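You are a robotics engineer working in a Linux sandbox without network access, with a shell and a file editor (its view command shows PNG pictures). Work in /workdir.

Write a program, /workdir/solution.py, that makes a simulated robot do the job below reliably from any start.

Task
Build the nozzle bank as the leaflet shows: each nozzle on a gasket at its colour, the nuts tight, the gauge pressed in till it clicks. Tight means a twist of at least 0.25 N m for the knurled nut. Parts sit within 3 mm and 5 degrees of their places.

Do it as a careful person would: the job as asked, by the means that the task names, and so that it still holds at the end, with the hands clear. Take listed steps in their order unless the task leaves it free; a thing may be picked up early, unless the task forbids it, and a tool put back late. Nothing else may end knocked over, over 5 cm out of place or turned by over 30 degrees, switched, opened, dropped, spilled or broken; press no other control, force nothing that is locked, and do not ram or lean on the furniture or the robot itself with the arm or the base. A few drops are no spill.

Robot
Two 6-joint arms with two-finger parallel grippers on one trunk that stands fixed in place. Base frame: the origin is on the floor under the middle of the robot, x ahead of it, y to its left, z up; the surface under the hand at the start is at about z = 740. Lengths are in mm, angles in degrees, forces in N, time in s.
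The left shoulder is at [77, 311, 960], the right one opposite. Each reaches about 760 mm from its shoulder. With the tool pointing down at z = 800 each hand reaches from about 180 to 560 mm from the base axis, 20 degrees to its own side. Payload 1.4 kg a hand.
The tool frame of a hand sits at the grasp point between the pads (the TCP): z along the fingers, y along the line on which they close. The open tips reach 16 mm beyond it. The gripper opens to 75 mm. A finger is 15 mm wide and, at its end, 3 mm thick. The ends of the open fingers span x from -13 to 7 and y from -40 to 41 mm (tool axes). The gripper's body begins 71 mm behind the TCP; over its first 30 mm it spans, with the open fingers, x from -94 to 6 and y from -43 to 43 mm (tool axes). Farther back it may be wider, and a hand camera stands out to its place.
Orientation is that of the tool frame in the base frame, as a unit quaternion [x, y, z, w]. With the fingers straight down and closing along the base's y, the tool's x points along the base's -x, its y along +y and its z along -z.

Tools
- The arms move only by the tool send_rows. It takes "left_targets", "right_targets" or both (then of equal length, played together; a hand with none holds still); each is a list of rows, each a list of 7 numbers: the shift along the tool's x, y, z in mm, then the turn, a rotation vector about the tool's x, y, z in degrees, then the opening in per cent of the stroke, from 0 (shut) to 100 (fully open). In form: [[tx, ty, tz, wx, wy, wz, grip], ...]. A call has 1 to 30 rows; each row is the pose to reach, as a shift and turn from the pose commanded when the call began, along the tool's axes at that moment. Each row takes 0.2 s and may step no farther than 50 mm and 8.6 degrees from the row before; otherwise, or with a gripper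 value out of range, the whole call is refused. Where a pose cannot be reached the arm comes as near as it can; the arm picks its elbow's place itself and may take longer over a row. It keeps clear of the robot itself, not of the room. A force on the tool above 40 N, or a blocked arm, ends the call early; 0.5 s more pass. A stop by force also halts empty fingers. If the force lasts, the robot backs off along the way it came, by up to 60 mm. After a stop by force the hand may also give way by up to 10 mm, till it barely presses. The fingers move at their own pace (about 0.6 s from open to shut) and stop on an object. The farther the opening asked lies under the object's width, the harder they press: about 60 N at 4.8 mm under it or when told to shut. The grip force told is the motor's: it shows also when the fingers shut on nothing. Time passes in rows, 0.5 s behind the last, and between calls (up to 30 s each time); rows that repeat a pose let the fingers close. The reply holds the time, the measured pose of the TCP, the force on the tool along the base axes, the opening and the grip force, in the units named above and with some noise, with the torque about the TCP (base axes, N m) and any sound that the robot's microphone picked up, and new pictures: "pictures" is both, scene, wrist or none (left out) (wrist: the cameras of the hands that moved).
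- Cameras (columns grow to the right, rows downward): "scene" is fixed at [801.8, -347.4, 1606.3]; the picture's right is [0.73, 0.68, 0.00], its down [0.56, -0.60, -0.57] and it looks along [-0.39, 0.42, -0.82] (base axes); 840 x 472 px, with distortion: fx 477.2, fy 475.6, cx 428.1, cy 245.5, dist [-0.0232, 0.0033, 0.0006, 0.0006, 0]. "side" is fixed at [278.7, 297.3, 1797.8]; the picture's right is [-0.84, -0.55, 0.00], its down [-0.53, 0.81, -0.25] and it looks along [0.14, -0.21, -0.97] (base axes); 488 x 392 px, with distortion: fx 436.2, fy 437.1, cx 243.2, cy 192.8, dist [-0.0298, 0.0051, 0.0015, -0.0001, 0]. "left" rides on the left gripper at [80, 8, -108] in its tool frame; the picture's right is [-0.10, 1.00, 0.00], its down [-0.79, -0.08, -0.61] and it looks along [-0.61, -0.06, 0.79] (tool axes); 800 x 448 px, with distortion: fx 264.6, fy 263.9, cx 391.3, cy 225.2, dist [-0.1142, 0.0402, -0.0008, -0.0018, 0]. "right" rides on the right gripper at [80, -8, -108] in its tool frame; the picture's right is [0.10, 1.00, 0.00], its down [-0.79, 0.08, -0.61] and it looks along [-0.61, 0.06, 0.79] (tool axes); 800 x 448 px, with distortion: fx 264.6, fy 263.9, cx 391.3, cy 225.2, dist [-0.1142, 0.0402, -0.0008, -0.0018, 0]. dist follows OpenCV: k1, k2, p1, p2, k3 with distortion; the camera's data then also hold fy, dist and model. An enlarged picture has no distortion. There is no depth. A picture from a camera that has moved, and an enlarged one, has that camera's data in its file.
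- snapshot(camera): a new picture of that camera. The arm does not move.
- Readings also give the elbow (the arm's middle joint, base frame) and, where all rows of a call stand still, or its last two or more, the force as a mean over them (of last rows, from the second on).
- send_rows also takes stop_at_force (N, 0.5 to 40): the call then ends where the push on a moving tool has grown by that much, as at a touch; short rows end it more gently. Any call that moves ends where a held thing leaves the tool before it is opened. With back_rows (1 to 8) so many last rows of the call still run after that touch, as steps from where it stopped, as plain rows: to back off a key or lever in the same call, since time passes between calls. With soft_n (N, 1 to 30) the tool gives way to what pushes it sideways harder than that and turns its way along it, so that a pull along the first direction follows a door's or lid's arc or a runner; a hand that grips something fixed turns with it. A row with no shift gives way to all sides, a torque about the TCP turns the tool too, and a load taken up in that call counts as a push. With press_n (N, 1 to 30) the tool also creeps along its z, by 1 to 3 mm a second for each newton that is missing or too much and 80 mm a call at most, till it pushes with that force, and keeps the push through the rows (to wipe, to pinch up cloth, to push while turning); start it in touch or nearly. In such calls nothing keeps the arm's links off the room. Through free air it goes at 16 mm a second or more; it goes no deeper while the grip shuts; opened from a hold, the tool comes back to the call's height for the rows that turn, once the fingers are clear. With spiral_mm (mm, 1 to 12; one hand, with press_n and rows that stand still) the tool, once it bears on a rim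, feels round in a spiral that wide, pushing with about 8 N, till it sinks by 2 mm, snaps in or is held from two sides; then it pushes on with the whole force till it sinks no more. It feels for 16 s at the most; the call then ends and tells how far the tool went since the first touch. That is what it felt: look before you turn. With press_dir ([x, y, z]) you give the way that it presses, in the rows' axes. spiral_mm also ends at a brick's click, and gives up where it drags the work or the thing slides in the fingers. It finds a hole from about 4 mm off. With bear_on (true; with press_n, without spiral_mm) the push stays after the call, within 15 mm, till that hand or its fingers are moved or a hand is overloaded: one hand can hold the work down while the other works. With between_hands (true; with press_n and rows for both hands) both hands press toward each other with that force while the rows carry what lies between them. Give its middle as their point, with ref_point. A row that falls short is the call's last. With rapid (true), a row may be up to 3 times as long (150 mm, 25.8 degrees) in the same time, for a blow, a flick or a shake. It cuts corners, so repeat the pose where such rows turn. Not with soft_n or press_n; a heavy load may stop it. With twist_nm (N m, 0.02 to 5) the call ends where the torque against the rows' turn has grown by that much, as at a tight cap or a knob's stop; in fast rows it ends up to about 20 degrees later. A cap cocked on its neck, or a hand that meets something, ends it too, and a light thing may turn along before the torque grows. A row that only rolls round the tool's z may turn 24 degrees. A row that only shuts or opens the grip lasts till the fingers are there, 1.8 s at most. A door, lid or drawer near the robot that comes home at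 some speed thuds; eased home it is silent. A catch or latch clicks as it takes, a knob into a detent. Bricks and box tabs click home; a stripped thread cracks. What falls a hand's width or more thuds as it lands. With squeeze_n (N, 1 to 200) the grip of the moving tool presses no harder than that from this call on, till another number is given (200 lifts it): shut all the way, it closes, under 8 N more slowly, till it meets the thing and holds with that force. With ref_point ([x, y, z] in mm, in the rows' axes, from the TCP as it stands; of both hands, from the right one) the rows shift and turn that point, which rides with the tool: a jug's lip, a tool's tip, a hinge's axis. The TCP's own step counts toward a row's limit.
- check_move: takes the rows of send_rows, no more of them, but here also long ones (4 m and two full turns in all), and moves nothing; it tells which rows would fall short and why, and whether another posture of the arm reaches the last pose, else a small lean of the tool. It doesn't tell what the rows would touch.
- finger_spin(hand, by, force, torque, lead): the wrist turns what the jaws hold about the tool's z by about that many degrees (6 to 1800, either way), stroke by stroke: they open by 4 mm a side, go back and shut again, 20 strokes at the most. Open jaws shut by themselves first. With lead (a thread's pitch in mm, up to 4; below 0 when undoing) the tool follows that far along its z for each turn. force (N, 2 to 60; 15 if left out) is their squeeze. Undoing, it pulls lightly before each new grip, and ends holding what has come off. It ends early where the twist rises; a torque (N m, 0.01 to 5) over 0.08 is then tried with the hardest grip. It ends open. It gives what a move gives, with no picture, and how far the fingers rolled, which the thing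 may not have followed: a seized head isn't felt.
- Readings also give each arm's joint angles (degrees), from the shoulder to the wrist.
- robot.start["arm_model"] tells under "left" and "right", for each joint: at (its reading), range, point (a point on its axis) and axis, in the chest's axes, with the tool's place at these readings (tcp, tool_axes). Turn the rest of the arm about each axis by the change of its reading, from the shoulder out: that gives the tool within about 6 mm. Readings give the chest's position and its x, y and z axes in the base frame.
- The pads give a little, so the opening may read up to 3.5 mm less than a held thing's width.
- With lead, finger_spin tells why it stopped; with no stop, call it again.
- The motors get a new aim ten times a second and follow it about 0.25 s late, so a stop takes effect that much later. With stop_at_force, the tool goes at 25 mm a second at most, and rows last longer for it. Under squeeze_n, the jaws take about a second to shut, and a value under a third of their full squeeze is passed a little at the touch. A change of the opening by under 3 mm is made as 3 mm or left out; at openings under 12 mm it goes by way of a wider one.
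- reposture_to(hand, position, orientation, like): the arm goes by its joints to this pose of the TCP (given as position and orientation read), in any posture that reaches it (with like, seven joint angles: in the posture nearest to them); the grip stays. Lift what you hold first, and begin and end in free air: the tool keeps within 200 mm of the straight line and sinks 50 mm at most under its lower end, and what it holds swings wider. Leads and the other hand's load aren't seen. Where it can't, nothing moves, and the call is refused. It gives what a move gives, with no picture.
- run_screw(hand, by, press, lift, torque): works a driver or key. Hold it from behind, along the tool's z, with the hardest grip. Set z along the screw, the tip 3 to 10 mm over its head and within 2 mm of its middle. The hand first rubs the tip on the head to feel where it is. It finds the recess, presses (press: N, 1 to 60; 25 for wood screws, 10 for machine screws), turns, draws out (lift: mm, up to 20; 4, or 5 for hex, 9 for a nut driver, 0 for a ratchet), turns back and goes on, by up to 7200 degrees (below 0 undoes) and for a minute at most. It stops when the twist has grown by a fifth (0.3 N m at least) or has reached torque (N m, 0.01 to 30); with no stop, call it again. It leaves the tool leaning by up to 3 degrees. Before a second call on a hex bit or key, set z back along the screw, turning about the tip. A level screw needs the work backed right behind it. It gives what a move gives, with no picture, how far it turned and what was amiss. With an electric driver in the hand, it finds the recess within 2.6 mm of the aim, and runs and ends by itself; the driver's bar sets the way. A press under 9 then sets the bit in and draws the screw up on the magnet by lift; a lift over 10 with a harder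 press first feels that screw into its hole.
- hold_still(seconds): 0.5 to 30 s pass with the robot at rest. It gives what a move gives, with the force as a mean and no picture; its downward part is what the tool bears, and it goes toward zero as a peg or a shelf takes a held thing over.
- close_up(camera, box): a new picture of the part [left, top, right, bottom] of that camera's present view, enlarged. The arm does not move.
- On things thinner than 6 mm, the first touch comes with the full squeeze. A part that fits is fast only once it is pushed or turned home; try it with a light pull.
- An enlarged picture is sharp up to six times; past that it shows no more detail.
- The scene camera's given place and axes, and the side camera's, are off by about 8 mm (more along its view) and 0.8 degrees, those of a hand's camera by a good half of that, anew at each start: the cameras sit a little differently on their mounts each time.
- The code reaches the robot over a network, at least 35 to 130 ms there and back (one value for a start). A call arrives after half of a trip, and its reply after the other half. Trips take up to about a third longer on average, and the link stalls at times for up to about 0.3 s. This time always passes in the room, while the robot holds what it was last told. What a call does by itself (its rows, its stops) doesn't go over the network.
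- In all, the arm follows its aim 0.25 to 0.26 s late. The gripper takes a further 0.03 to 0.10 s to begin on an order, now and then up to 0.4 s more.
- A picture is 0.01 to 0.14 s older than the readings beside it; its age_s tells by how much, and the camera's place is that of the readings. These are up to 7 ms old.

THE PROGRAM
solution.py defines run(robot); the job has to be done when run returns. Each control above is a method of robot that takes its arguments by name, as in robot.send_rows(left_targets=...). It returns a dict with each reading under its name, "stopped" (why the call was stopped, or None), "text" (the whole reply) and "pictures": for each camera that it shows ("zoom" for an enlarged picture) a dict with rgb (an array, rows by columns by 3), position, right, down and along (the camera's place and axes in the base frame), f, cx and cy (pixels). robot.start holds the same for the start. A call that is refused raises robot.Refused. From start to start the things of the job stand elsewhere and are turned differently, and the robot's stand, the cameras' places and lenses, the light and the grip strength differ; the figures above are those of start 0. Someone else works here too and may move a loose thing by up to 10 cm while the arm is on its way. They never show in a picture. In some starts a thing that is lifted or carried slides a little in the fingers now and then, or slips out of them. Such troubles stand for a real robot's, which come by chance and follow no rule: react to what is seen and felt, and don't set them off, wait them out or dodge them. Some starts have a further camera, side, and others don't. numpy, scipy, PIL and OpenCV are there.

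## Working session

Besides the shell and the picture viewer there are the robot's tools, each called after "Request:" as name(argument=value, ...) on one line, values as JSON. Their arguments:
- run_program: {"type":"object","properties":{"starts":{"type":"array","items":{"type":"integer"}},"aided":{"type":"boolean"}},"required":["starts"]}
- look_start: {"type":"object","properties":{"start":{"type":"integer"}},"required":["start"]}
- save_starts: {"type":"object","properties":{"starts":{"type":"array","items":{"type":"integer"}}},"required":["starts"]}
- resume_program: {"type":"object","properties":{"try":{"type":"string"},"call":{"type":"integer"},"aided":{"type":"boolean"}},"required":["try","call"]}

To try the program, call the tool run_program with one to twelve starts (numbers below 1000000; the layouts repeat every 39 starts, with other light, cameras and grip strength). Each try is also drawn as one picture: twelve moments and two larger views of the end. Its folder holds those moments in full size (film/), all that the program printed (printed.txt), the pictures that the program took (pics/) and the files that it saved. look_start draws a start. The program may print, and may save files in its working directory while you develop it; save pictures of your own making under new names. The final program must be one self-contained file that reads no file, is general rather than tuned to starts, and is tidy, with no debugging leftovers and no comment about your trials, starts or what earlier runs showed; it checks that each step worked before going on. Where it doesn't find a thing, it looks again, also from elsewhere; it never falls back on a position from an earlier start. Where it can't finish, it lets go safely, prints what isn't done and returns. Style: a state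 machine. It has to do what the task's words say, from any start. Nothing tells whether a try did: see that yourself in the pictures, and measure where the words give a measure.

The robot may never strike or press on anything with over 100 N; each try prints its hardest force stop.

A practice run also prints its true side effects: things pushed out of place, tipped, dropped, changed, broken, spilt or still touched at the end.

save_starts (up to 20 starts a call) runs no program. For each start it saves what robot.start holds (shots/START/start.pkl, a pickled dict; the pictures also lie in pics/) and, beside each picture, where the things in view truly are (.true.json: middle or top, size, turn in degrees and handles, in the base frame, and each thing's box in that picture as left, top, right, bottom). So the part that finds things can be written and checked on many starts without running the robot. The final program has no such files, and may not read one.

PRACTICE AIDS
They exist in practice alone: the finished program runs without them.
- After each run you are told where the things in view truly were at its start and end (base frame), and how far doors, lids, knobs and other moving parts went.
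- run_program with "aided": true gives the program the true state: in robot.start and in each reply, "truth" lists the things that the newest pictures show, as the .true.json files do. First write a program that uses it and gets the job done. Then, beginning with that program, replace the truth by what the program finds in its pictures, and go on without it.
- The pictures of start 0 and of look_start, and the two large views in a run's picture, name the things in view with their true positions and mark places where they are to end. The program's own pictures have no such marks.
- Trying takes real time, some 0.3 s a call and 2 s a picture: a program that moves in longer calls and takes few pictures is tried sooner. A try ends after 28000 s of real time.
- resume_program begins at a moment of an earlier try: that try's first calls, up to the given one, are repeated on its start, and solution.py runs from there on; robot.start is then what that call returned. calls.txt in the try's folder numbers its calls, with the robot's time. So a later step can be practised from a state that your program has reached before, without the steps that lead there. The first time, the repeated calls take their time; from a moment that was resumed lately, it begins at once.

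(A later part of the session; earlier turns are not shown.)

```bash
cd /workdir && cat src/d_arm.py
```

```text
# ---------------------------------------------------------------------------- arms

JOINTS = [0, 1, 3, 4, 5, 6]
STIFFNESS = np.radians([80, 80, 80, 10, 10, 10])         # N m per degree
FRICTION = np.array([0.35, 0.75, 0.65, 0.55, 0.45, 0.4])  # degrees that a joint trails its aim
BACKLASH = np.array([0.15, 0, 0, 0, 0.08, 0.05])          # half the play behind the motor
# Deviations to expect: base, camera, joint zeros, sag per N m, backlash.
ERROR_SPREAD = np.r_[15, 15, 8, 1, 1, 1.5, 6, 6, 6, 1, 1, 2, [2] * 6, 0, 0.1, 0.15, 0.6, 0.8, 0, 0.4 * BACKLASH]


Shot = namedtuple("Shot", "picture q play opening")


class Chain:
    """The joints of an arm as its motors see them. Takes one posture or a stack."""

    def __init__(self, model, chest):
        self.zero = np.array(model["at"])[JOINTS]
        self.low, self.high = np.array(model["range"])[JOINTS].T
        self.points = np.array(model["point"])[JOINTS] + chest
        self.axes = unit(np.array(model["axis"])[JOINTS])
        self.tool = Pose(np.array(model["tcp"]) + chest, turn(turn_vector(np.array(model["tool_axes"]).T)))

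    def forward(self, q):
        """The tool's pose, and the place and axis of each joint."""
        turns = turn(self.axes * (q - self.zero)[..., None])
        shifts = self.points - apply(turns, self.points)
        rotation, shift, points, axes = np.eye(3), np.zeros(3), [], []
        for k in range(6):
            shift, rotation = shift + apply(rotation, shifts[..., k, :]), rotation @ turns[..., k, :, :]
            points.append(shift + rotation @ self.points[k])
            axes.append(rotation @ self.axes[k])
        return Pose(shift, rotation) @ self.tool, np.stack(points, -2), np.stack(axes, -2)

    def pose(self, q):
        return self.forward(q)[0]

    def jacobian(self, q):
        """The tool's pose, and its step for one degree of each joint."""
        pose, points, axes = self.forward(q)
        shifts = np.radians(np.cross(axes, pose.p[..., None, :] - points))
        return pose, transposed(np.concatenate([shifts, axes], -1))

    def solve(self, goal, q, margin=3.0):
        """The posture for a tool pose, searched from q, and whether it gets there."""
        weights = np.array([1, 1, 1, 3, 3, 3])
        for _ in range(25):
            pose, jacobian = self.jacobian(q)
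            error, jacobian = goal.minus(pose) * weights, jacobian * weights[:, None]
            if norm(error).max() < 0.02:
                break
            normal = transposed(jacobian) @ jacobian + 0.02 * np.eye(6)
            step = np.linalg.solve(normal, transposed(jacobian) @ error[..., None])[..., 0]
            step /= np.maximum(1, abs(step).max(-1, keepdims=True) / 20)
            q = np.clip(q + step, self.low + margin, self.high - margin)
        return q, norm(error) < 0.3

    def torques(self, q, load):
        """What the joints bear of the arm's own weight and of a load on the tool, in N m."""
        pose, points, axes = self.forward(q)
        joint = np.moveaxis(points, -2, 0)
        weights = [(13, (joint[1] + joint[2]) / 2, 2), (10, (joint[2] + joint[3]) / 2, 3), (4.5, joint[4], 4),
                   (3.5, joint[5], 5), (7, pose.p + pose.R @ [-44, 0, -100], 6), (load, pose.p, 6)]
        return sum((np.cross(place[..., None, :] - points, -Z * weight) * axes).sum(-1) * (np.arange(6) < bearers)
                   for weight, place, bearers in weights) / 1000


class Arm:
    """One arm: where its hand truly is, and how to get it somewhere in spite of soft joints."""

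    def __init__(self, robot, name):
        self.robot, self.name, self.side = robot, name, 1 if name == "left" else -1
        self.chain = Chain(robot.start["arm_model"][name], np.array(robot.start["chest position"]))
        self.base = self.chain.points[0]
        along, right = unit([-0.6092, -0.0603 * self.side, 0.7908]), unit([-0.0985 * self.side, 0.9951, 0])
        lens_axes = turn(turn_vector(np.array([right, np.cross(along, right), along]).T))
        self.design_mount = self.mount = Pose([80, 8 * self.side, -108], lens_axes)
        self.errors, self.sightings = np.zeros(len(ERROR_SPREAD)), []
        self.friction, self.trim, self.play = FRICTION.copy(), np.zeros(6), np.zeros(6)
        self.grip, self.load, self.held, self.heard = 100.0, 0.0, None, ""
        self.q = self.posture_in(robot.start)
        self.take(robot.start)
        self.aim = self.q.copy()

    # Readings.

    def posture_in(self, reply):
        """The joint angles, sharpened by the tool pose, which is read more finely."""
        q = np.array(reply[f"{self.name}_joint angles"])[JOINTS]
        read = Pose(reply[f"{self.name}_position"], Rotation.from_quat(reply[f"{self.name}_orientation"]).as_matrix())
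        pose, jacobian = self.chain.jacobian(q)
        return q + np.linalg.lstsq(np.vstack([jacobian, np.eye(6)]), np.r_[read.minus(pose), np.zeros(6)], None)[0]

    def take(self, reply, passed=()):
        """Takes a reply in; passed are the postures on the way, which the backlash remembers."""
        for q in [*passed, self.posture_in(reply)]:
            self.play = np.clip(self.play - (q - self.q) / np.maximum(self.backlash, 0.01), -1, 1)
            self.q = q
        self.reply, self.opening = reply, reply[f"{self.name}_grip_width"]
        self.heard += reply.get("heard") or ""

    # The calibrated model. Link angles are those behind the backlash.

    @property
    def backlash(self):
        return BACKLASH + self.errors[24:]

    @property
    def links(self):
        return self.q + self.play * self.backlash

    def bends(self, links, errors):
        return errors[12:18] + errors[18:24] * self.chain.torques(links, self.load)

    def ends(self, errors):
        """The true base against the believed one, and the true camera in the believed tool."""
        return Pose().moved(errors[:6], self.base), self.design_mount.moved(errors[6:12])

    def camera_at(self, links, errors):
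        base, camera = self.ends(errors)
        return base @ self.chain.pose(links + self.bends(links, errors)) @ camera

    def tool_at(self, links):
        return self.camera_at(links, self.errors) @ self.mount.inverse()

    @property
    def tool(self):
        return self.tool_at(self.links)

    def solve(self, tools, near=None, slack=0):
        """Link angles for true tool poses, and which of them are in reach with a margin, less the slack."""
        base, camera = self.ends(self.errors)
        goal = base.inverse() @ tools @ self.mount @ camera.inverse()
        if near is None:
            outward = azimuth(goal.p + goal.R @ [-44, 0, -180] - self.base)
            roll = np.clip(wrap(azimuth(goal.R[..., 1]) - 90 - outward), -100, 100)
            near = np.stack(np.broadcast_arrays(-outward, 35, 90, 40, 90, roll), -1)
        bent, reached = self.chain.solve(goal, near, margin=0)
        links = bent - self.bends(bent, self.errors)
        links = bent - self.bends(links, self.errors)
        spare = np.minimum(links - self.chain.low - [2, 2, 8, 2, 2, 2], self.chain.high - links - [2, 2, 25, 2, 2, 2])
        return links, reached & (spare.min(-1) > -slack)

    def strain(self, links):
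        """A cost that grows as a posture nears the joints' limits or the end of the reach."""
        spare = np.minimum(links - self.chain.low, self.chain.high - [0, 0, 23, 0, 0, 0] - links)
        return ((1 - spare / [15, 15, 25, 15, 15, 25]).clip(0) ** 2).sum(-1)

    def clears_itself(self, links, opening):
        """Whether the robot, going by its own readings, finds the hand clear of its beam."""
        hand = hand_shape(round(opening))
        return BEAM.distance(self.chain.pose(links)(np.vstack([hand.body, hand.fingers]))).min(-1) > 5

    def calibrate(self, shot, camera, information):
        """Adds the camera pose measured in a shot and fits the arm's errors to all so far."""
        self.sightings.append((shot.q, shot.play, camera.p, camera.R, information))
        q, play, places, axes, information = map(np.array, zip(*self.sightings))
        covariance = np.linalg.inv(information + 1e-3 * np.eye(6)) + np.diag([0.25] * 3 + [0.006] * 3)
        whitening = transposed(np.linalg.cholesky(np.linalg.inv(covariance)))

        def misfit(shares):
            errors = shares * ERROR_SPREAD
            cameras = self.camera_at(q + play * (BACKLASH + errors[24:]), errors)
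            return np.r_[apply(whitening, Pose(places, axes).minus(cameras)).ravel(), shares]

        start = self.errors / np.maximum(ERROR_SPREAD, 1e-9)
        self.errors = least_squares(misfit, start, loss="soft_l1", f_scale=2, max_nfev=15).x * ERROR_SPREAD

    # Pictures.

    def shoot(self):
        """A new picture, with the readings that go with it."""
        self.send(self.aim[None], pictures="wrist")
        self.shot = Shot(self.reply["pictures"][self.name], self.q, self.play, self.opening)
        return self.shot

    def view_of(self, shot):
        tool = self.tool_at(shot.q + shot.play * self.backlash)
        return View.of(shot.picture, tool @ self.mount, [(hand_shape(round(shot.opening)), tool)])

    def look(self):
        return self.view_of(self.shoot())

    def zoom(self, points):
        """An enlarged picture of the part of the last view that holds these points."""
        view = self.view_of(self.shot)
        pixels, size = view.project(points), view.image.size
        half = size * np.clip(((pixels.max(0) - pixels.min(0)) / size).max() / 2, 0.09, 0.49)
        middle = np.clip((pixels.max(0) + pixels.min(0)) / 2, half + 1, size - half - 1)
        box = [int(edge) for edge in (*(middle - half), *(middle + half))]
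        return self.view_of(self.shot._replace(picture=self.robot.close_up(camera=self.name, box=box)["pictures"]["zoom"]))

    def find_mount(self, shots):
        """Where the camera sits on the gripper, from the outlines of the fingers."""
        sights = [Sight(View.of(s.picture, self.design_mount), hand_shape(round(s.opening, 1))) for s in shots]
        spread, pivot = np.array([5, 5, 5, 0.5, 0.5, 0.5]), self.design_mount.p
        starts = [Matcher([sight], pivot).search([Pose()], spread, 600, 1)[0][0] for sight in sights[:4]]
        fit = best_of(Matcher(sights, pivot).refine(start, Pose(), spread, (5, 4, 3, 2, 2, 2)) for start in starts)
        self.mount = fit.pose.inverse() @ self.design_mount
        return fit.score

    # Moves.

    def wind_up(self, postures, force):
        """How far each motor must lead its link for the tool to exert a force."""
        jacobian = self.chain.jacobian(postures)[1]
        return np.degrees(apply(transposed(jacobian[..., :3, :]), force)) / 1000 / STIFFNESS

    def droop(self, postures, load):
        """The angle by which a load turns the tool away from where the motors are told to have it."""
        return norm(apply(self.chain.jacobian(postures)[1][:, 3:], self.wind_up(postures, load * Z)))

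    def aims_for(self, path, push):
        """What to tell the motors so that the links take this path and push with that force."""
        way = np.clip(np.diff(np.vstack([self.links, path]), axis=0) / 0.06, -1, 1)
        lead = way * (self.friction + self.backlash) - (1 - abs(way)) * self.play * self.backlash
        return path + lead + self.trim + self.wind_up(path, push + self.load * Z), way[-1]

    def at_ease(self):
        """What to tell the motors so that no joint is near slipping either way."""
        return self.q + self.trim.clip(-0.2, 0.2) + self.wind_up(self.links, self.load * Z)

    def follow(self, path, push=np.zeros(3), hold=1, learn=False, **options):
        """Takes the links along a path, one row of it at a time."""
        path = np.array(path)
        aims, way = self.aims_for(path, push)
        self.send(np.vstack([aims, *[aims[-1:]] * hold]), path[:-1], **options)
        if learn:
            miss = np.clip(path[-1] - self.links, -1.5, 1.5) * (abs(way) == 1)
            self.trim += 0.35 * miss
            self.friction = np.clip(self.friction + 0.12 * miss * way, 0.4 * FRICTION, 2 * FRICTION)

    def send(self, aims, passed=(), **options):
        rows = [self.aim]
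        for aim in np.clip(aims, self.chain.low + 0.3, self.chain.high - 0.3):
            step = self.chain.pose(aim).minus(self.chain.pose(rows[-1]))
            count = int(max(norm(step[:3]) / 42, norm(step[3:]) / 7.2)) + 1
            rows += list(np.linspace(rows[-1], aim, count + 1)[1:])
        for first in range(1, len(rows), 30):
            batch, last = np.array(rows[first:first + 30]), first + 30 >= len(rows)
            steps = (self.chain.pose(self.aim).inverse() @ self.chain.pose(batch)).minus(Pose())
            targets = np.c_[steps, np.full(len(batch), self.grip)].tolist()
            reply = self.robot.send_rows(**{f"{self.name}_targets": targets}, **(options if last else {}))
            self.take(reply, passed if last else ())
            self.aim = batch[-1]
            if reply["stopped"]:
                self.aim = self.q.copy()
                raise Setback(f"the {self.name} arm was stopped: {reply['stopped']}")
            if "out of reach" in reply["text"]:
                self.align()
                raise Setback(f"the {self.name} arm fell short")

    def straight(self, goal, pace, start=None, roughly=False):
        """Link angles along the straight way to a tool pose, pace mm apart; roughly, as near it as they get."""
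        start = self.links if start is None else start
        here = self.tool_at(start)
        step = goal.minus(here)
        count = int(max(norm(step[:3]) / pace, norm(step[3:]) / 4)) + 1
        shares = np.arange(1, count + 1)[:, None] / count
        path, reached = self.solve(here.moved(shares * step), np.tile(start, (count, 1)), 4)
        if not reached.all() and not roughly:
            raise Setback(f"the {self.name} arm does not reach that far")
        return path

    def slide(self, goal, pace=8, **options):
        self.follow(self.straight(goal, pace), **options)

    def settle(self, goal, back, tolerance, point):
        """Brings a point of the tool over its goal, by the same short approach again and again.

        Small steps only make the joints stick and jump, but an approach repeats well.
        """
        trim, corrected = self.trim.copy(), np.zeros(3)
        for attempt in range(9):
            behind = self.straight(goal.shifted(back), 15)
            swerve = behind[-1] - [0.7, 0, 0, 0, 1.2, 1.2]
            self.follow([*behind[:-1], swerve, swerve, *self.straight(goal, 7, behind[-1])])
            miss = goal(point) - self.tool(point)
            if norm(miss * [1, 1, 0.4]) < tolerance + 0.1 * attempt:
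                return
            step = np.r_[miss, 0.4 * goal.minus(self.tool)[3:]]
            jacobian = self.chain.jacobian(self.q)[1]
            gain = max(0.8 - 0.2 * attempt, 0.35)
            corrected += gain * miss
            if norm(corrected) > 22:
                self.trim = trim
                raise Lost(f"something is in the way of the {self.name} hand")
            self.trim += gain * np.linalg.solve(jacobian.T @ jacobian + 0.02 * np.eye(6), jacobian.T @ step)

    def set_opening(self, opening, **options):
        """Moves the fingers, after taking out the strain that would make the hand slip or spring aside."""
        self.send(np.tile(self.at_ease(), (2, 1)))
        self.grip = float(np.clip(opening / 0.75, 0, 100))
        self.send(np.tile(self.aim, (3, 1)), **options)

    def back_off(self, distance):
        """Draws the hand up and back, wherever it has got to."""
        up = self.chain.pose(self.q).R.T @ unit(Z - self.tool.axis)
        rows = [[*(up * step), 0, 0, 0, self.grip] for step in np.linspace(0, distance, 9)[1:]]
        self.take(self.robot.send_rows(**{f"{self.name}_targets": rows + rows[-1:]}))
        self.align()

    def align(self):
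        """Tells the motors anew to be where they are, so that their aim is known again."""
        aim = self.at_ease()
        pose = self.chain.pose(aim)
        self.aim = self.q.copy()
        self.take(self.robot.reposture_to(hand=self.name, position=pose.p.tolist(), like=np.insert(aim, 2, 0).tolist(),
                                          orientation=Rotation.from_matrix(pose.R).as_quat().tolist()))
        self.aim = aim
```

```bash
cd /workdir && cat src/e_world.py src/f_search.py
```

```text
# ---------------------------------------------------------------------------- world

TALLEST_PART = 42
LIGHT_PULL = 22   # a rise that the soft arm turns into some 6 N where a part does not follow


class Grip:
    """How a round thing is taken: across its width, at a point of its own and a point of the pads."""

    def __init__(self, width, point, pad, squeeze, above, give=0, leans=range(-180, 180, 6)):
        self.width, self.squeeze, self.opening = width, squeeze, width + 13
        self.point, self.pad = np.array(point, float), np.array([pad[0], 0, pad[1]])
        self.above = above   # how far back the fingertips are clear of its top
        self.give = give     # how much sooner they may meet what it lies on
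        self.leans = leans   # tilts of the tool against its axis at which the pads meet nothing else of it

    def in_hand(self, lean, spin=0.0):
        """The thing in the tool frame, with the tool so tilted and turned against it."""
        return Pose(self.pad, transposed(tool_axes(spin, lean))) @ Pose(-self.point)


BOSS_GRIPS = {port: Grip(32.5, (x, PORT_Y, 43.5), (1, 10.5), 200, 15, 0, range(0, 47, 4)) for port, x in PORT_X.items()}
GRIPS = {GASKET: Grip(29, 2 * Z, (1.5, 13.8), 12, 7, 3.5), NUT: Grip(40.6, 15.5 * Z, (0.5, 9.5), 25, 16),
         GAUGE: Grip(41, 30 * Z, (0.5, 9.5), 200, 19), BLOCK: BOSS_GRIPS["blue"],
         **{shape: Grip(20, 30 * Z, (0.5, 9.5), 20, 21, 0, range(-120, 127, 6)) for shape in NOZZLES.values()}}


class Thing:
    def __init__(self, name, shape, pose=None):
        self.name, self.shape, self.pose, self.grip = name, shape, pose, GRIPS.get(shape)
        self.in_hand = None   # its pose in the tool frame while it is held
        self.port = None      # where on the block it has been seen to sit
        self.fast = False     # screwed tight or clicked in

    @property
    def middle(self):
        return self.pose(self.shape.middle)


class World:
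    """What is known of the bench, and how much room it leaves a hand."""

    def __init__(self, board):
        self.board = Thing("board", BOARD, board)
        self.fixtures = [Thing("beam", BEAM, Pose()), Thing("next door", NEXT_DOOR, board), Thing("stands", STANDS, board),
                         Thing("leaflet", LEAFLET, board @ Pose([175, 0, -8], about(Y, 18)))]
        self.block = Thing("block", BLOCK)
        self.gaskets = [Thing("gasket", GASKET) for _ in PORT_X]
        self.nozzles = [Thing(f"{colour} nozzle", shape) for colour, shape in NOZZLES.items()]
        self.nuts = [Thing("nut", NUT) for _ in PORT_X]
        self.gauge = Thing("gauge", GAUGE)
        self.parts = [*self.gaskets, *self.nozzles, *self.nuts, self.gauge]
        self.doubts = []   # spots where a part was thought to be, but was not to be had

    def things(self, without=()):
        everything = [self.board, self.block, *self.parts]
        return [t for t in everything if t.pose is not None and not t.in_hand and t not in without]

    def loose(self):
        return [part for part in self.things([self.board, self.block]) if not part.port]

    def place_block(self, pose):
        """Notes a new pose of the block, and of all that sits on it."""
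        for part in self.parts:
            if part.port:
                part.pose = pose @ self.block.pose.inverse() @ part.pose
        self.block.pose = pose

    def covers(self, without=()):
        return [(t.shape, t.pose) for t in self.things([self.board, *without]) + self.fixtures[:1]]

    def ground(self, points, rim=0.0):
        """The height of the table or board under these points."""
        local = self.board.pose.inverse()(points)
        return np.where((abs(local[..., :2]) < BoardShape.HALF[:2] + rim).all(-1), BOARD_Z, TABLE_Z)

    def grounded(self, shape, pose):
        """The pose, raised or lowered till the shape just touches the ground."""
        hull = pose(shape.hull)
        return pose.shifted((self.ground(hull) - hull[:, 2]).max() * Z)

    def rest(self, shape, spot, tilt=0, towards=0):
        """A part at rest with its middle over a spot and its top tilted in a direction."""
        axes = about(Z, towards) @ about(Y, tilt)
        return self.grounded(shape, Pose(spot - axes @ shape.middle, axes))

    def on_edge(self, shape, spot):
        return self.ground(spot, shape.reach + 4) != self.ground(spot, -shape.reach - 4)

    def perches(self, shape, spot):
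        """Other ways for a part to stand about a spot: on a post, in the holder, or half on the board."""
        places = {GASKET: BoardShape.POSTS, GAUGE: [BoardShape.HOLDER]}.get(shape, [])
        poses = [self.board.pose @ Pose(place) for place in places]
        poses = [pose for pose in poses if norm((pose.p - spot)[:2]) < 20]
        if self.on_edge(shape, spot):
            local = self.board.pose.inverse()(spot)
            side = np.argmax((abs(local) - BoardShape.HALF)[:2])
            outward = azimuth(self.board.pose.R[:, side] * local[side])
            poses += [self.rest(shape, spot, 18, outward), self.rest(shape, spot, 18, outward + 180)]
            poses += [Pose(np.r_[spot[:2], z]) for z in (TABLE_Z, BOARD_Z)]
        return poses

    def at_rest(self, shape, pose):
        """The plain way of resting that a fitted pose stands for, if any."""
        middle = pose(shape.middle)
        tilt = min(shape.rests, key=lambda rest: abs(rest - pose.tilt))
        ways = [self.rest(shape, middle, tilt, azimuth(pose.axis)), *self.perches(shape, middle)]
        ways = [way.shifted((middle - way(shape.middle)) * [1, 1, 0]) for way in ways]
        gaps = [norm(way(shape.middle) - middle) / 3.5 + angle(way.axis, pose.axis) / 9 for way in ways]
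        way = ways[np.argmin(gaps)]
        return way if min(gaps) < 1.3 and abs(way.tilt - tilt) < 1 else None

    def room(self, points, things):
        """For each set of points, its least distance to the things, up to 30 mm."""
        room = np.full(points.shape[:-1], 30.0)
        for thing in things:
            near = norm(points - thing.middle) < thing.shape.reach + 30
            if near.any():
                room[near] = np.minimum(room[near], thing.shape.distance(thing.pose.inverse()(points[near])))
        return room.min(-1)

    def way_down(self, thing, pose):
        """How far a thing can sink from a pose till it meets the ground or something on it."""
        hull = pose(thing.shape.hull)
        depths = np.arange(0, max((hull[:, 2] - self.ground(hull)).min(), 0) + 1, 1.0)
        blocked = self.room(hull - depths[:, None, None] * Z, self.things([thing])) < 0
        return depths[np.argmax(blocked)] if blocked.any() else depths[-1]

    def way_out(self, part):
        """How far a part must rise to be clear of what it is stuck on."""
        tops = [other.pose(other.shape.hull)[:, 2].max() for other in self.things([part, self.board, self.block])
                if norm((other.middle - part.middle)[:2]) < 12]
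        return max([LIGHT_PULL] + [top + 12 - part.pose.p[2] for top in tops])

    def clearance(self, tools, opening, taken=None, load=(), give=0.0):
        """The spare room of a hand at these poses, beyond what it needs to be safe.

        The fingers and the points of their load may come close to the ground and to the thing
        that is being taken. They may be stopped by something under them, as far as they give.
        """
        hand = hand_shape(round(opening))
        body, tips = tools(hand.body), tools(np.vstack([hand.fingers, *load])) + give * Z
        return np.min([self.room(body, self.things() + self.fixtures) - 7, body[..., 2].min(-1) - TABLE_Z - 7,
                       self.room(tips, self.things([self.board, taken]) + self.fixtures) - 2.5], 0)

    def lifted(self, arm, links, height):
        """A posture above this one, drawn in or leaned as far as the reach demands."""
        tool = arm.tool_at(links)
        outward = unit((tool.p - arm.base) * [1, 1, 0])
        options = grid([0, 30, 60, 100, 150], [0, 8, 16, 28, 40])
        options = options[np.argsort(options @ [1, 3.1])]
        steps = np.c_[max(0, height - tool.p[2]) * Z - options[:, :1] * outward, options[:, 1:] * np.cross(outward, Z)]
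        steps = np.vstack([steps + np.r_[away * X, 0, 0, 0] for away in (0, 40, 80, 130)])
        tools = tool.moved(steps)
        postures, reached = arm.solve(tools, np.tile(links, (len(steps), 1)))
        reached &= self.room(tools(hand_shape(75).body), self.fixtures) > 15
        return postures[reached][0] if reached.any() else links

    def travel(self, arm, goal):
        """Takes the arm to a posture by the lowest way that clears everything."""
        for height in (0, 835, 865, 905, 955):
            stops = [arm.links, *(self.lifted(arm, q, height) for q in (arm.links, goal) if height), goal]
            path = []
            for a, b in zip(stops, stops[1:]):
                step = arm.tool_at(b).minus(arm.tool_at(a))
                count = int(max(norm(step[:3]) / 30, norm(step[3:]) / 5, abs(b - a).max() / 7)) + 1
                path += list(np.linspace(a, b, count + 1)[1:])
            if self.way_is_roomy(arm, np.array([arm.links, *path])):
                return arm.follow(path, learn=True)
        raise Setback(f"there is no free way for the {arm.name} arm")

    def way_is_roomy(self, arm, path):
        """Whether a quick move keeps well clear, or near its ends as clear as it is there."""
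        tools = arm.tool_at(np.vstack([*np.linspace(path[:-1], path[1:], 3, endpoint=False, axis=1), path[-1]]))
        load = [arm.held.in_hand(arm.held.shape.hull)] if arm.held else []
        lowest = tools(np.vstack([hand_shape(round(arm.opening)).fingers, *load]))[..., 2].min(1)
        room = np.minimum(self.clearance(tools, arm.opening, None, load), lowest - BOARD_Z - TALLEST_PART)
        from_ends = [min(room[end], 0) - 1 + 0.5 * norm((tools.p - tools.p[end])[:, :2]) for end in (0, -1)]
        return (room >= np.minimum(18, np.minimum(*from_ends))).all()


# ---------------------------------------------------------------------------- finding things

FOUND = 0.42     # the score from which a fit counts
SPOT_Z = 754.0   # the height at which the bench is mapped
LETTERING_X = 115   # beyond this on the board, its print and the leaflet's foot look like parts


class Search:
    """Finds the block and the loose parts in a set of views."""

    CELL = 3.0

    def __init__(self, world, views):
        self.world, self.views = world, views
        self.earlier = [(part.shape, part.middle) for part in world.loose()]
        x, y, _ = world.board.pose.p
        self.xs, self.ys = x + np.arange(-400, 180, self.CELL), y + np.arange(-570, 570, self.CELL)

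    def fused(self, z, measure):
        """A map of the bench at a height: some measure of the pictures, averaged over the views."""
        points = grid(self.xs, self.ys, [z]).reshape(len(self.xs), len(self.ys), 3)
        total, weights = 0, 0.05
        for view in self.views:
            image, shown = view.plan(self.xs, self.ys, z)
            sight = view.camera.p - points
            weight = shown * (400 * view.focal[0] * sight[..., 2] / norm(sight) ** 3) ** 2
            total, weights = total + weight * measure(image, shown), weights + weight
        return total / weights

    def sights(self, shape, pose, without=(), count=3):
        """The sights that show a place best."""
        middle, covers = pose(shape.middle), self.world.covers(without)
        hull = pose(shape.hull[::1 + len(shape.hull) // 40])
        merits = [view.shows(hull, covers).mean() ** 2 * view.scale(middle)
                  * np.clip(angle(view.camera.p - middle, Z), 15, 35) for view in self.views]
        chosen = [self.views[k] for k in np.argsort(merits)[::-1][:count] if merits[k] > 0.15 * max(merits) > 0]
        return [Sight(view if shape is BLOCK else view.crop(middle, 52), shape, covers) for view in chosen]

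    def beam(self):
        """The robot's own beam, whose front the hands come close to."""
        sights = [Sight(view, BEAM) for view in self.views if view.camera.p[0] > 190]
        sights = [sight for sight in sights if sight.outline(Pose())[2] > 0.2]
        fit = Matcher(sights).find([Pose()], [12, 0, 1, 0, 0, 0.7]) if sights else Fit(None)
        if fit.score > 0.35:
            self.world.fixtures[0].pose = fit.pose

    def block(self):
        """The block: by the row of its four coloured labels, or about where it was."""
        maps = self.fused(BOARD_Z + 32, lambda image, _: np.array([image.colour(name) for name in PORT_X]))
        maps = [np.log(cv2.GaussianBlur(m, (0, 0), 2.5) + 0.002) for m in maps]
        guesses = []
        for yaw in range(0, 360, 4):
            offsets = np.array([[x, -24, 0] for x in PORT_X.values()]) @ about(Z, yaw).T / self.CELL
            votes = sum(np.roll(m, -offset[:2].round().astype(int), (0, 1)) for m, offset in zip(maps, offsets))
            i, j = np.unravel_index(votes.argmax(), votes.shape)
            guesses.append((votes[i, j], level(self.xs[i], self.ys[j], 0, yaw)))
        guesses = [self.world.grounded(BLOCK, max(guesses, key=lambda g: g[0])[1]), self.world.block.pose]
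        return best_of(self.block_about(guess) for guess in guesses if guess is not None)

    def block_about(self, guess):
        """The block lying flat, or leaning where it lies half on the board."""
        sights = self.sights(BLOCK, guess, [self.world.block], 4)
        if not sights:
            return Fit(guess)
        flat, leaning = (Matcher(sights).find([guess], [6, 6, 1.5 + lean, lean, lean / 3, 2.5], 1200) for lean in (0.2, 3))
        astride = np.ptp(self.world.ground(flat.pose(BLOCK.hull), 5)) > 0
        return leaning if astride and leaning.score > flat.score + 0.1 else flat

    def standing_out(self, image, shown):
        """Where a flattened picture shows neither bare table nor bare board."""
        lab = cv2.cvtColor(image.rgb, cv2.COLOR_RGB2Lab)
        points = grid(self.xs, self.ys, [0]).reshape(*shown.shape, 3)
        on_board = self.world.ground(points) > TABLE_Z
        grounds = [np.median(lab[shown & area], 0) for area in (on_board, ~on_board) if (shown & area).sum() > 200]
        gaps = [norm((lab.astype(np.float32) - g) * [0.14, 1, 1]) for g in [cv2.medianBlur(lab, 23), *grounds]]
        return ramp(np.min(gaps, 0), 3, 9)

    def spots(self):
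        """Places where something stood before, then those where something shows, the clearest first."""
        strength = cv2.GaussianBlur(self.fused(SPOT_Z, self.standing_out), (0, 0), 2.2)
        peaks = np.argwhere((strength > 0.22) & (strength == cv2.dilate(strength, np.ones((9, 9)))))
        peaks = peaks[np.argsort(-strength[tuple(peaks.T)])]
        spots = np.c_[self.xs[peaks[:, 0]], self.ys[peaks[:, 1]], np.full(len(peaks), SPOT_Z)]
        for _, (x, y, _) in self.earlier:
            spots = np.vstack([[x, y, SPOT_Z], spots[norm(spots - [x, y, SPOT_Z]) > 6]])
        return spots[self.world.room(spots[:, None], [self.world.block]) > 6][:45]

    def spots_on_block(self):
        spots = grid(np.arange(-160, 161, 16), [-24, -8, 8, 24], [BOSS_TOP - 2])
        return self.world.block.pose(spots[BLOCK.distance(spots) > 8])

    def part(self, shape, spot, fallen):
        """The best fit of a part about a spot: standing, or with fallen in any other rest."""
        world, tilts = self.world, shape.rests[1:] if fallen else shape.rests[:1]
        guesses = [world.rest(shape, spot, tilt, towards) for tilt in tilts
                   for towards in range(0, 360 if tilt % 180 else 1, 30)]
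        on_block = spot[2] > SPOT_Z
        guesses = [guess.shifted(BLOCK_TOP * Z * on_block) for guess in guesses]
        sights = self.sights(shape, guesses[0]) if guesses else []
        if not sights or not self.has_colours(sights):
            return Fit(None)
        guesses += [] if fallen or on_block else world.perches(shape, spot)
        lean = 9 if on_block or world.on_edge(shape, spot) else 1.5
        fit = Matcher(sights).find(guesses, [6, 6, 0.3 * lean + 0.7, lean, lean, 12 if fallen else 0], 300)
        middle = fit.pose(shape.middle)
        by_leaflet = world.board.pose.inverse()(middle)[0] > LETTERING_X
        fit.score -= 0.1 * (shape is GASKET) + 0.25 * by_leaflet
        fit.score -= 0.06 * sum(norm(middle - doubt) < 15 for doubt in world.doubts)
        fit.score += 0.04 * any(other is shape and norm(middle - place) < 5 for other, place in self.earlier)
        fit.score -= 0.02 * max(min(abs(fit.pose.tilt - rest) for rest in shape.rests) - 24, 0)
        fit.score -= 0.1 * max(-2 - world.room(fit.pose(shape.hull), [world.block]), 0)
        return fit

    @staticmethod
    def has_colours(sights):
        """Whether the close views hold enough of the shape's chief colour to be worth a fit."""
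        colour = next(iter(sights[0].shape.patches))
        return max(sight.view.image.colour(colour).mean() for sight in sights) > 0.006

    def parts(self, missing):
        """Gives the missing parts the poses that fit best, each spot to one part."""
        for spots, fallen in product((self.spots(), self.spots_on_block()), (False, True)):
            shapes = {part.shape: None for part in missing if part.pose is None}
            free = [spot for spot in spots if not self.taken(spot)]
            fits = [(self.part(shape, spot, fallen), shape) for spot in free for shape in shapes]
            for fit, shape in sorted(fits, key=lambda pair: -pair[0].score):
                takers = [part for part in missing if part.pose is None and part.shape is shape]
                if fit.score > FOUND and fit.shown > 0.6 and takers and not self.taken(fit.pose(shape.middle)):
                    takers[0].pose = self.world.at_rest(shape, fit.pose) or fit.pose

    def taken(self, spot):
        return any(norm((part.middle - spot)[:2]) < 19 for part in self.world.parts if part.pose is not None)
```

```bash
cd /workdir && cat src/g_plan.py
```

```text
# ---------------------------------------------------------------------------- planning

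LOOK_BACK = 45   # how far back along the fingers a hand stands to look at its work
SPIN_LEAN = 10   # the tilt that keeps the fingers' wide ends off the next nozzle while a nut is turned
BLIND_LEAN = -36  # the camera looks along a part's axis here, and cannot tell how it is tilted
BLOCK_WEIGHT = 15.0
MOST_DROOP = 15  # degrees that a load may bend the arm before the robot takes it for blocked


class Seat:
    """A part's place on the block, by three heights of its underside.

    At entry it meets its guide, under caught it can only go on, and at height it is home.
    Play is the width within which the guide takes it.
    """

    MEASURES = {GASKET: (SPIGOT_TOP, 57, BOSS_TOP, 1.2), NUT: (96, 53, 47.5, 1.5), GAUGE: (SOCKET_TOP, 46, 38, 2.6)}

    def __init__(self, port, shape):
        self.port, self.x = port, PORT_X.get(port, SOCKET_X)
        self.entry, self.caught, self.height, self.play = self.MEASURES.get(shape, (SPIGOT_TOP, 57, 53.7, 1.8))

    def pose(self, block, height=None):
        return block.pose @ Pose([self.x, PORT_Y, self.height if height is None else height])


class Holds:
    """The ways for an arm to have its fingers round a thing at a pose, each with a cost."""

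    def __init__(self, world, arm, thing, pose, rise=22, leans=None):
        self.world, self.arm, self.thing, grip = world, arm, thing, thing.grip
        if thing.shape is not BLOCK:
            pose = Pose(pose.p, about(Z, azimuth(pose.axis)) @ about(Y, pose.tilt))
        leans, spins = grid(leans or grip.leans, range(0, 360, 10)).T
        tools = pose @ grip.in_hand(leans, spins).inverse()
        wrist = tools.p + tools.R @ [-44, 0, -180] - arm.base
        roll = wrap(azimuth(tools.R[..., 1]) - 90 - azimuth(wrist))
        keep = (tools.tilt > 117) & (abs(tools.R[:, 2, 1]) < 0.42) & (abs(roll) < 125) & (norm(wrist) < 620)
        self.leans, self.spins, self.tools = leans[keep], spins[keep], tools[keep]
        self.costs, self.links = np.zeros(keep.sum()), np.zeros((keep.sum(), 6))
        self.demand(lambda tools: tools.shifted(rise * Z))
        self.demand(lambda tools: tools.shifted(-LOOK_BACK * tools.axis))
        self.demand(lambda tools: tools)
        if len(self):
            lowest = self.tools(hand_shape(round(grip.opening)).fingers)
            sunk = (world.ground(lowest) - lowest[..., 2]).max(1)
            self.costs += (180 - self.tools.tilt) / 25 + 3 * abs(self.tools.R[:, 2, 1]) + sunk.clip(0)
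            self.costs += 3 * (abs(self.leans - BLIND_LEAN) < 20) + self.stretch(500)
            self.keep(sunk < 5.5)

    def __len__(self):
        return len(self.costs)

    def stretch(self, easy):
        """A cost for reaching farther than is easy, where the arm sticks and jumps most."""
        reach = norm((self.tools.p - self.arm.base)[:, :2])
        return ((reach - easy).clip(0) / 40) ** 2 + ((50 - self.links[:, 2]).clip(0) / 16) ** 2

    def keep(self, chosen):
        for name in ("leans", "spins", "tools", "costs", "links"):
            setattr(self, name, getattr(self, name)[chosen])

    def demand(self, moved):
        """Keeps the holds for which the arm reaches the moved tool poses with room to spare."""
        grip = self.thing.grip
        if len(self):
            room = self.world.clearance(moved(self.tools), grip.opening, self.thing, give=grip.give)
            self.costs += np.clip(1 - room / 10, 0, 1) ** 2
            self.keep(room > 0)
        if len(self):
            self.links, reached = self.arm.solve(moved(self.tools), self.links if self.links.any() else None)
            self.costs += self.arm.strain(self.links)
            self.keep(reached & self.arm.clears_itself(self.links, grip.opening))


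# One move of a thing: the arm, and the tool at both ends. A part may end on a seat; the block is held at a port.
Transfer = namedtuple("Transfer", "arm take put cost seat port", defaults=(None, "blue"))


class Planner:
    def __init__(self, world, arms):
        self.world, self.arms = world, arms
        self.shoulder_limit = 20.0   # N m that a shoulder is asked to bear

    def holds(self, part, pose, rise=22):
        """For each arm, its holds on the part if that stood at the pose."""
        home, part.pose = part.pose, pose
        found = [Holds(self.world, arm, part, pose, rise) for arm in self.arms]
        part.pose = home
        return found

    def holds_at(self, part, seat):
        """The holds at a seat. Those that look across the block, not along it, cost less."""
        block = self.world.block
        found = self.holds(part, seat.pose(block), seat.entry - seat.height + 20)
        for holds in found:
            holds.costs += abs(holds.tools.R[..., 0] @ block.pose.R[:, 0]) + holds.stretch(460)
        return found

    @staticmethod
    def pair(takes, puts, slack, seat=None):
        """The cheapest transfer whose leans at both ends differ by no more than the slack."""
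        found = []
        for a, b in zip(takes, puts):
            gaps = abs(wrap(a.leans[:, None] - b.leans))
            costs = np.where(gaps <= slack, a.costs[:, None] + b.costs + gaps / 4, np.inf)
            if np.isfinite(costs).any():
                k, n = np.unravel_index(costs.argmin(), costs.shape)
                found.append(Transfer(a.arm, a.tools[k], b.tools[n], costs[k, n], seat))
        return min(found, key=lambda transfer: transfer.cost, default=None)

    def free_spots(self, part, avoid=()):
        """Open, level places in easy reach and well apart, the best first."""
        spots = grid(np.arange(290, 521, 15), np.arange(-480, 481, 15), [755])
        others = [t for t in self.world.things([part, self.world.board]) + list(avoid)]
        stands = self.world.board.pose([*BoardShape.POSTS, BoardShape.HOLDER])
        gaps = [t.shape.distance(t.pose.inverse()(spots)) - 15 * (t.shape is BLOCK) for t in others]
        gaps = np.min(gaps + [norm(spots - stand) - 13 for stand in stands], 0)
        reach = np.min([norm((spots - arm.base)[:, :2]) for arm in self.arms], 0)
        level_ground = self.world.ground(spots, 38) == self.world.ground(spots, -30)
        level_ground &= abs(spots - self.world.board.pose.p)[:, 1] < 420
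        costs = 3 * (90 - gaps).clip(0) + 2 * (abs(reach - 350) - 50).clip(0) + 0.4 * norm(spots - part.middle)
        chosen = []
        for k in np.argsort(costs):
            if gaps[k] > 45 and level_ground[k] and all(norm(spots[k] - spot) > 75 for spot in chosen):
                chosen.append(spots[k])
        return chosen[:12]

    def next_transfer(self, part, seat, avoid=()):
        """Brings the part to its seat, or to a better stand first; with no seat, out of the way."""
        takes = self.holds(part, part.pose)
        if not any(map(len, takes)):
            return None
        goal = self.holds_at(part, seat) if seat else None
        direct = self.pair(takes, goal, 0, seat) if seat else None
        if direct and direct.cost < 9:
            return direct
        slack = 0 if part.shape is GAUGE else 13
        spots, stands = self.free_spots(part, avoid), []
        for spot in spots:
            stands.append(self.holds(part, self.world.rest(part.shape, spot)))
            first = self.pair(takes, stands[-1], slack)
            second = self.pair(stands[-1], goal, 0) if seat else first
            if first and second and (not direct or max(first.cost, second.cost) < direct.cost - 1.5):
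                return first
        if direct or part.pose.tilt < 30:
            return direct
        for spot, tilt, towards in product(spots[:4], part.shape.rests[1:], range(0, 360, 45)):
            lying = self.holds(part, self.world.rest(part.shape, spot, tilt, towards))
            first = self.pair(takes, lying, 13)
            if first and (not seat or any(self.pair(lying, stand, slack) for stand in stands)):
                return first
        return None

    def spin(self, nut):
        """The best stroke for a nut on its port: the arm, the tool at its start, and its angle."""
        strokes = []
        for arm in self.arms:
            holds = Holds(self.world, arm, nut, Pose(nut.pose.p - 3 * Z), leans=[SPIN_LEAN])
            holds.keep(abs(holds.links[:, 5]) < 108)
            holds.keep(np.argsort(-wrap(holds.tools.yaw - 180 - azimuth(nut.pose.p - arm.base))))
            for run in np.split(np.arange(len(holds)), 1 + np.flatnonzero(abs(wrap(np.diff(holds.spins))) > 11)):
                if len(run) > 4:
                    span = 10 * (len(run) - 1)
                    strokes.append((span / (3 + holds.costs[run].mean()), arm, holds.tools[run[0]], span))
        return max(strokes, key=lambda stroke: stroke[0])[1:] if strokes else None

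    def lookout(self, port):
        """The arm and the tool pose that show a port best."""
        holds = self.holds_at(Thing("nut", NUT), Seat(port, NUT))
        found = self.pair(holds, holds, 0)
        return found and (found.arm, found.take.shifted(15 * Z - LOOK_BACK * found.take.axis))

    def put_away(self, arm):
        """A tool pose at which the arm can stand or lay what it holds on the bench."""
        part = arm.held
        lean = azimuth(-part.in_hand.axis[[2, 0]])
        for tilt, spot in product(part.shape.rests, self.free_spots(part)):
            for towards in range(0, 360 if tilt % 180 else 1, 90):
                holds = Holds(self.world, arm, part, self.world.rest(part.shape, spot, tilt, towards), leans=[lean])
                if len(holds):
                    return holds.tools[holds.costs.argmin()]
        return None

    # The block.

    def in_reach(self, poses, spare=0):
        """How hard these poses of the block are to work at; infinite where a nut cannot be spun."""
        ports = poses([[x, PORT_Y, 0] for x in (*PORT_X.values(), SOCKET_X)])
        reach = np.array([norm((ports - arm.base)[..., :2]) for arm in self.arms])
        near_beam = ports[..., 0] - self.world.fixtures[0].middle[0]
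        fine = (reach.min(0)[..., :4].max(-1) < 465 - spare) & (near_beam.min(-1) > 85 + spare)
        costs = (reach - 500).clip(0).sum((0, -1)) / 120 + (140 - near_beam).clip(0).sum(-1) / 70
        return np.where(fine, costs, np.inf)

    def block_is_handy(self):
        pose, built_on = self.world.block.pose, any(nozzle.port for nozzle in self.world.nozzles)
        return built_on or pose.tilt < 2 and np.isfinite(self.in_reach(pose))

    def stations(self):
        """Places for the block on the table before the board, the best first, with the parts in the way."""
        block, parts = self.world.block, self.world.loose()
        quarter = 90 * np.sign(block.pose.yaw)
        x, y, yaw = grid(np.arange(260, 400, 8), np.arange(-140, 141, 14), quarter + np.arange(-32, 33, 8)).T
        poses = Pose(np.c_[x, y, np.full(len(x), TABLE_Z)], about(Z, yaw))
        corners = self.world.board.pose.inverse()(poses(grid([-163, 184], [-32, 32], [0])))[..., 0]
        costs = self.in_reach(poses, 12) + abs(wrap(yaw - block.pose.yaw)) / 40
        costs[(corners.max(1) > -BoardShape.HALF[0] - 14) | (corners.min(1) < TABLE_FRONT + 15)] = np.inf
        gaps = BLOCK.distance(poses.inverse()([p.middle for p in parts])) - [p.shape.reach for p in parts]
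        weights = np.array([9 if p.shape is GAUGE else 4 for p in parts])
        costs += (np.where(gaps < 16, 1, 0.4 * (1 - gaps / 45).clip(0)) * weights).sum(1)
        return [(poses[k], list(compress(parts, gaps[k] < 16)))
                for k in np.argsort(costs)[:25] if np.isfinite(costs[k])]

    def carry_height(self, station):
        """How high the block's underside must be on its way to a station."""
        start, hull = self.world.block.pose, BLOCK.hull[BLOCK.hull[:, 2] < 8]
        way = start.moved(np.linspace(0, 1, 16)[:, None] * station.minus(start))(hull).reshape(-1, 3)
        below = [p for p in self.world.loose() if norm((way - p.middle)[:, :2]).min() < p.shape.reach + 45]
        return max([BOARD_Z + 20] + [p.pose(p.shape.hull)[:, 2].max() for p in below]) + 28

    def block_holds(self, arm, pose, port="blue"):
        """The holds on the block by one of its bosses."""
        block = self.world.block
        block.grip = BOSS_GRIPS[port]
        holds = Holds(self.world, arm, block, pose, 4)
        holds.costs += (45 - holds.links[:, 2]).clip(0) / 12
        return holds

    def block_transfer(self, station):
        """The best way to carry the block to a station, if it is near enough to be lifted.

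        It tips in the fingers where its weight has a long lever about the line on which they close.
        """
        block, height, found = self.world.block, self.carry_height(station), []
        move = station @ block.pose.inverse()
        for arm in self.arms:
            holds = self.block_holds(arm, block.pose)
            spare = self.shoulder_limit - arm.chain.torques(holds.links, BLOCK_WEIGHT)[:, 1]
            lever = abs(np.cross(holds.tools.R[..., 1], block.pose(block.grip.point) - block.middle)[:, 2])
            holds.costs += 2 * (1 - spare).clip(0) + (lever - 4).clip(0) / 2 + (holds.leans - 24).clip(0) / 6
            holds.keep((spare > 0) & (lever < 7.5) & (holds.leans < 34) & (arm.droop(holds.links, BLOCK_WEIGHT) < MOST_DROOP))
            holds.demand(lambda tools: tools.shifted((height - block.pose.p[2]) * Z))
            holds.keep(holds.links[:, 2] > 42)
            holds.demand(lambda tools: (move @ tools).shifted((height - TABLE_Z) * Z))
            holds.demand(lambda tools: (move @ tools).shifted(-15 * X))
            if len(holds):
                k = holds.costs.argmin()
                found.append(Transfer(arm, holds.tools[k], move @ holds.tools[k], holds.costs[k]))
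        return min(found, key=lambda transfer: transfer.cost, default=None)

    def carries(self):
        """Ways to carry the block to a station, the best first: the transfer, the place, and the parts in the way."""
        return ((self.block_transfer(station), station, blockers) for station, blockers in self.stations())

    def slides(self):
        """The same for sliding the block nearer to an arm. Drawn by an outer boss, it swings round its far end."""
        world, start, ports = self.world, self.world.block.pose, list(PORT_X)
        efforts = [min(self.block_holds(arm, start, port).costs.min(initial=np.inf) for arm in self.arms) for port in ports]
        options = grid(range(len(ports)), np.arange(-150, 1, 10), np.arange(-180, 181, 20), [0])
        chosen, shifts = options[:, 0].astype(int), options[:, 1:]
        x = np.array(list(PORT_X.values()))[chosen]
        swings = np.degrees(shifts @ start.R[:, 1] / (x + 162 * np.sign(x))) * (abs(x) > 20)
        steps = np.c_[shifts, np.outer(swings, Z)][:, None] * np.linspace(0.2, 1, 5)[:, None]
        ways = start.moved(steps, start(np.outer(x, X))[:, None])
        ends, ways = ways[:, -1], ways.inverse()

        def gaps(point):
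            return BLOCK.distance(apply(ways.R, point) + ways.p).min(1)

        reach = np.min([norm((ends.p - arm.base)[:, :2]) for arm in self.arms], 0)
        askew = abs(wrap(2 * (world.board.pose.yaw + 90 - ends.yaw))) / 2
        costs = (reach - 500).clip(0) / 10 + norm(shifts) / 60 + askew / 12 + (swings / 18) ** 2
        costs += np.array(efforts)[chosen] / 3 + abs(x) / 100
        costs[reach > min(norm((start.p - arm.base)[:2]) for arm in self.arms) - 14] = np.inf
        for stand in world.board.pose([*BoardShape.POSTS, BoardShape.HOLDER]):
            costs[gaps(stand) < min(27, BLOCK.distance(start.inverse()(stand)))] = np.inf
        costs[world.ground(ends.p, -45) != world.ground(start.p)] = np.inf
        parts = world.loose()
        blocked = np.array([gaps(part.middle) < part.shape.reach + 8 for part in parts]).T
        costs += 3 * blocked.sum(1)
        return ((self.block_slide(ends[k], ports[chosen[k]]), ends[k], list(compress(parts, blocked[k])))
                for k in np.argsort(costs)[:25] if np.isfinite(costs[k]))

    def block_slide(self, end, port):
        """The best way to slide the block to a place by one of its bosses."""
        block, found = self.world.block, []
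        move = end @ block.pose.inverse()
        for arm in self.arms:
            holds = self.block_holds(arm, block.pose, port)
            holds.demand(lambda tools: move @ tools)
            if len(holds):
                k = holds.costs.argmin()
                found.append(Transfer(arm, holds.tools[k], move @ holds.tools[k], holds.costs[k], port=port))
        return min(found, key=lambda transfer: transfer.cost, default=None)
```

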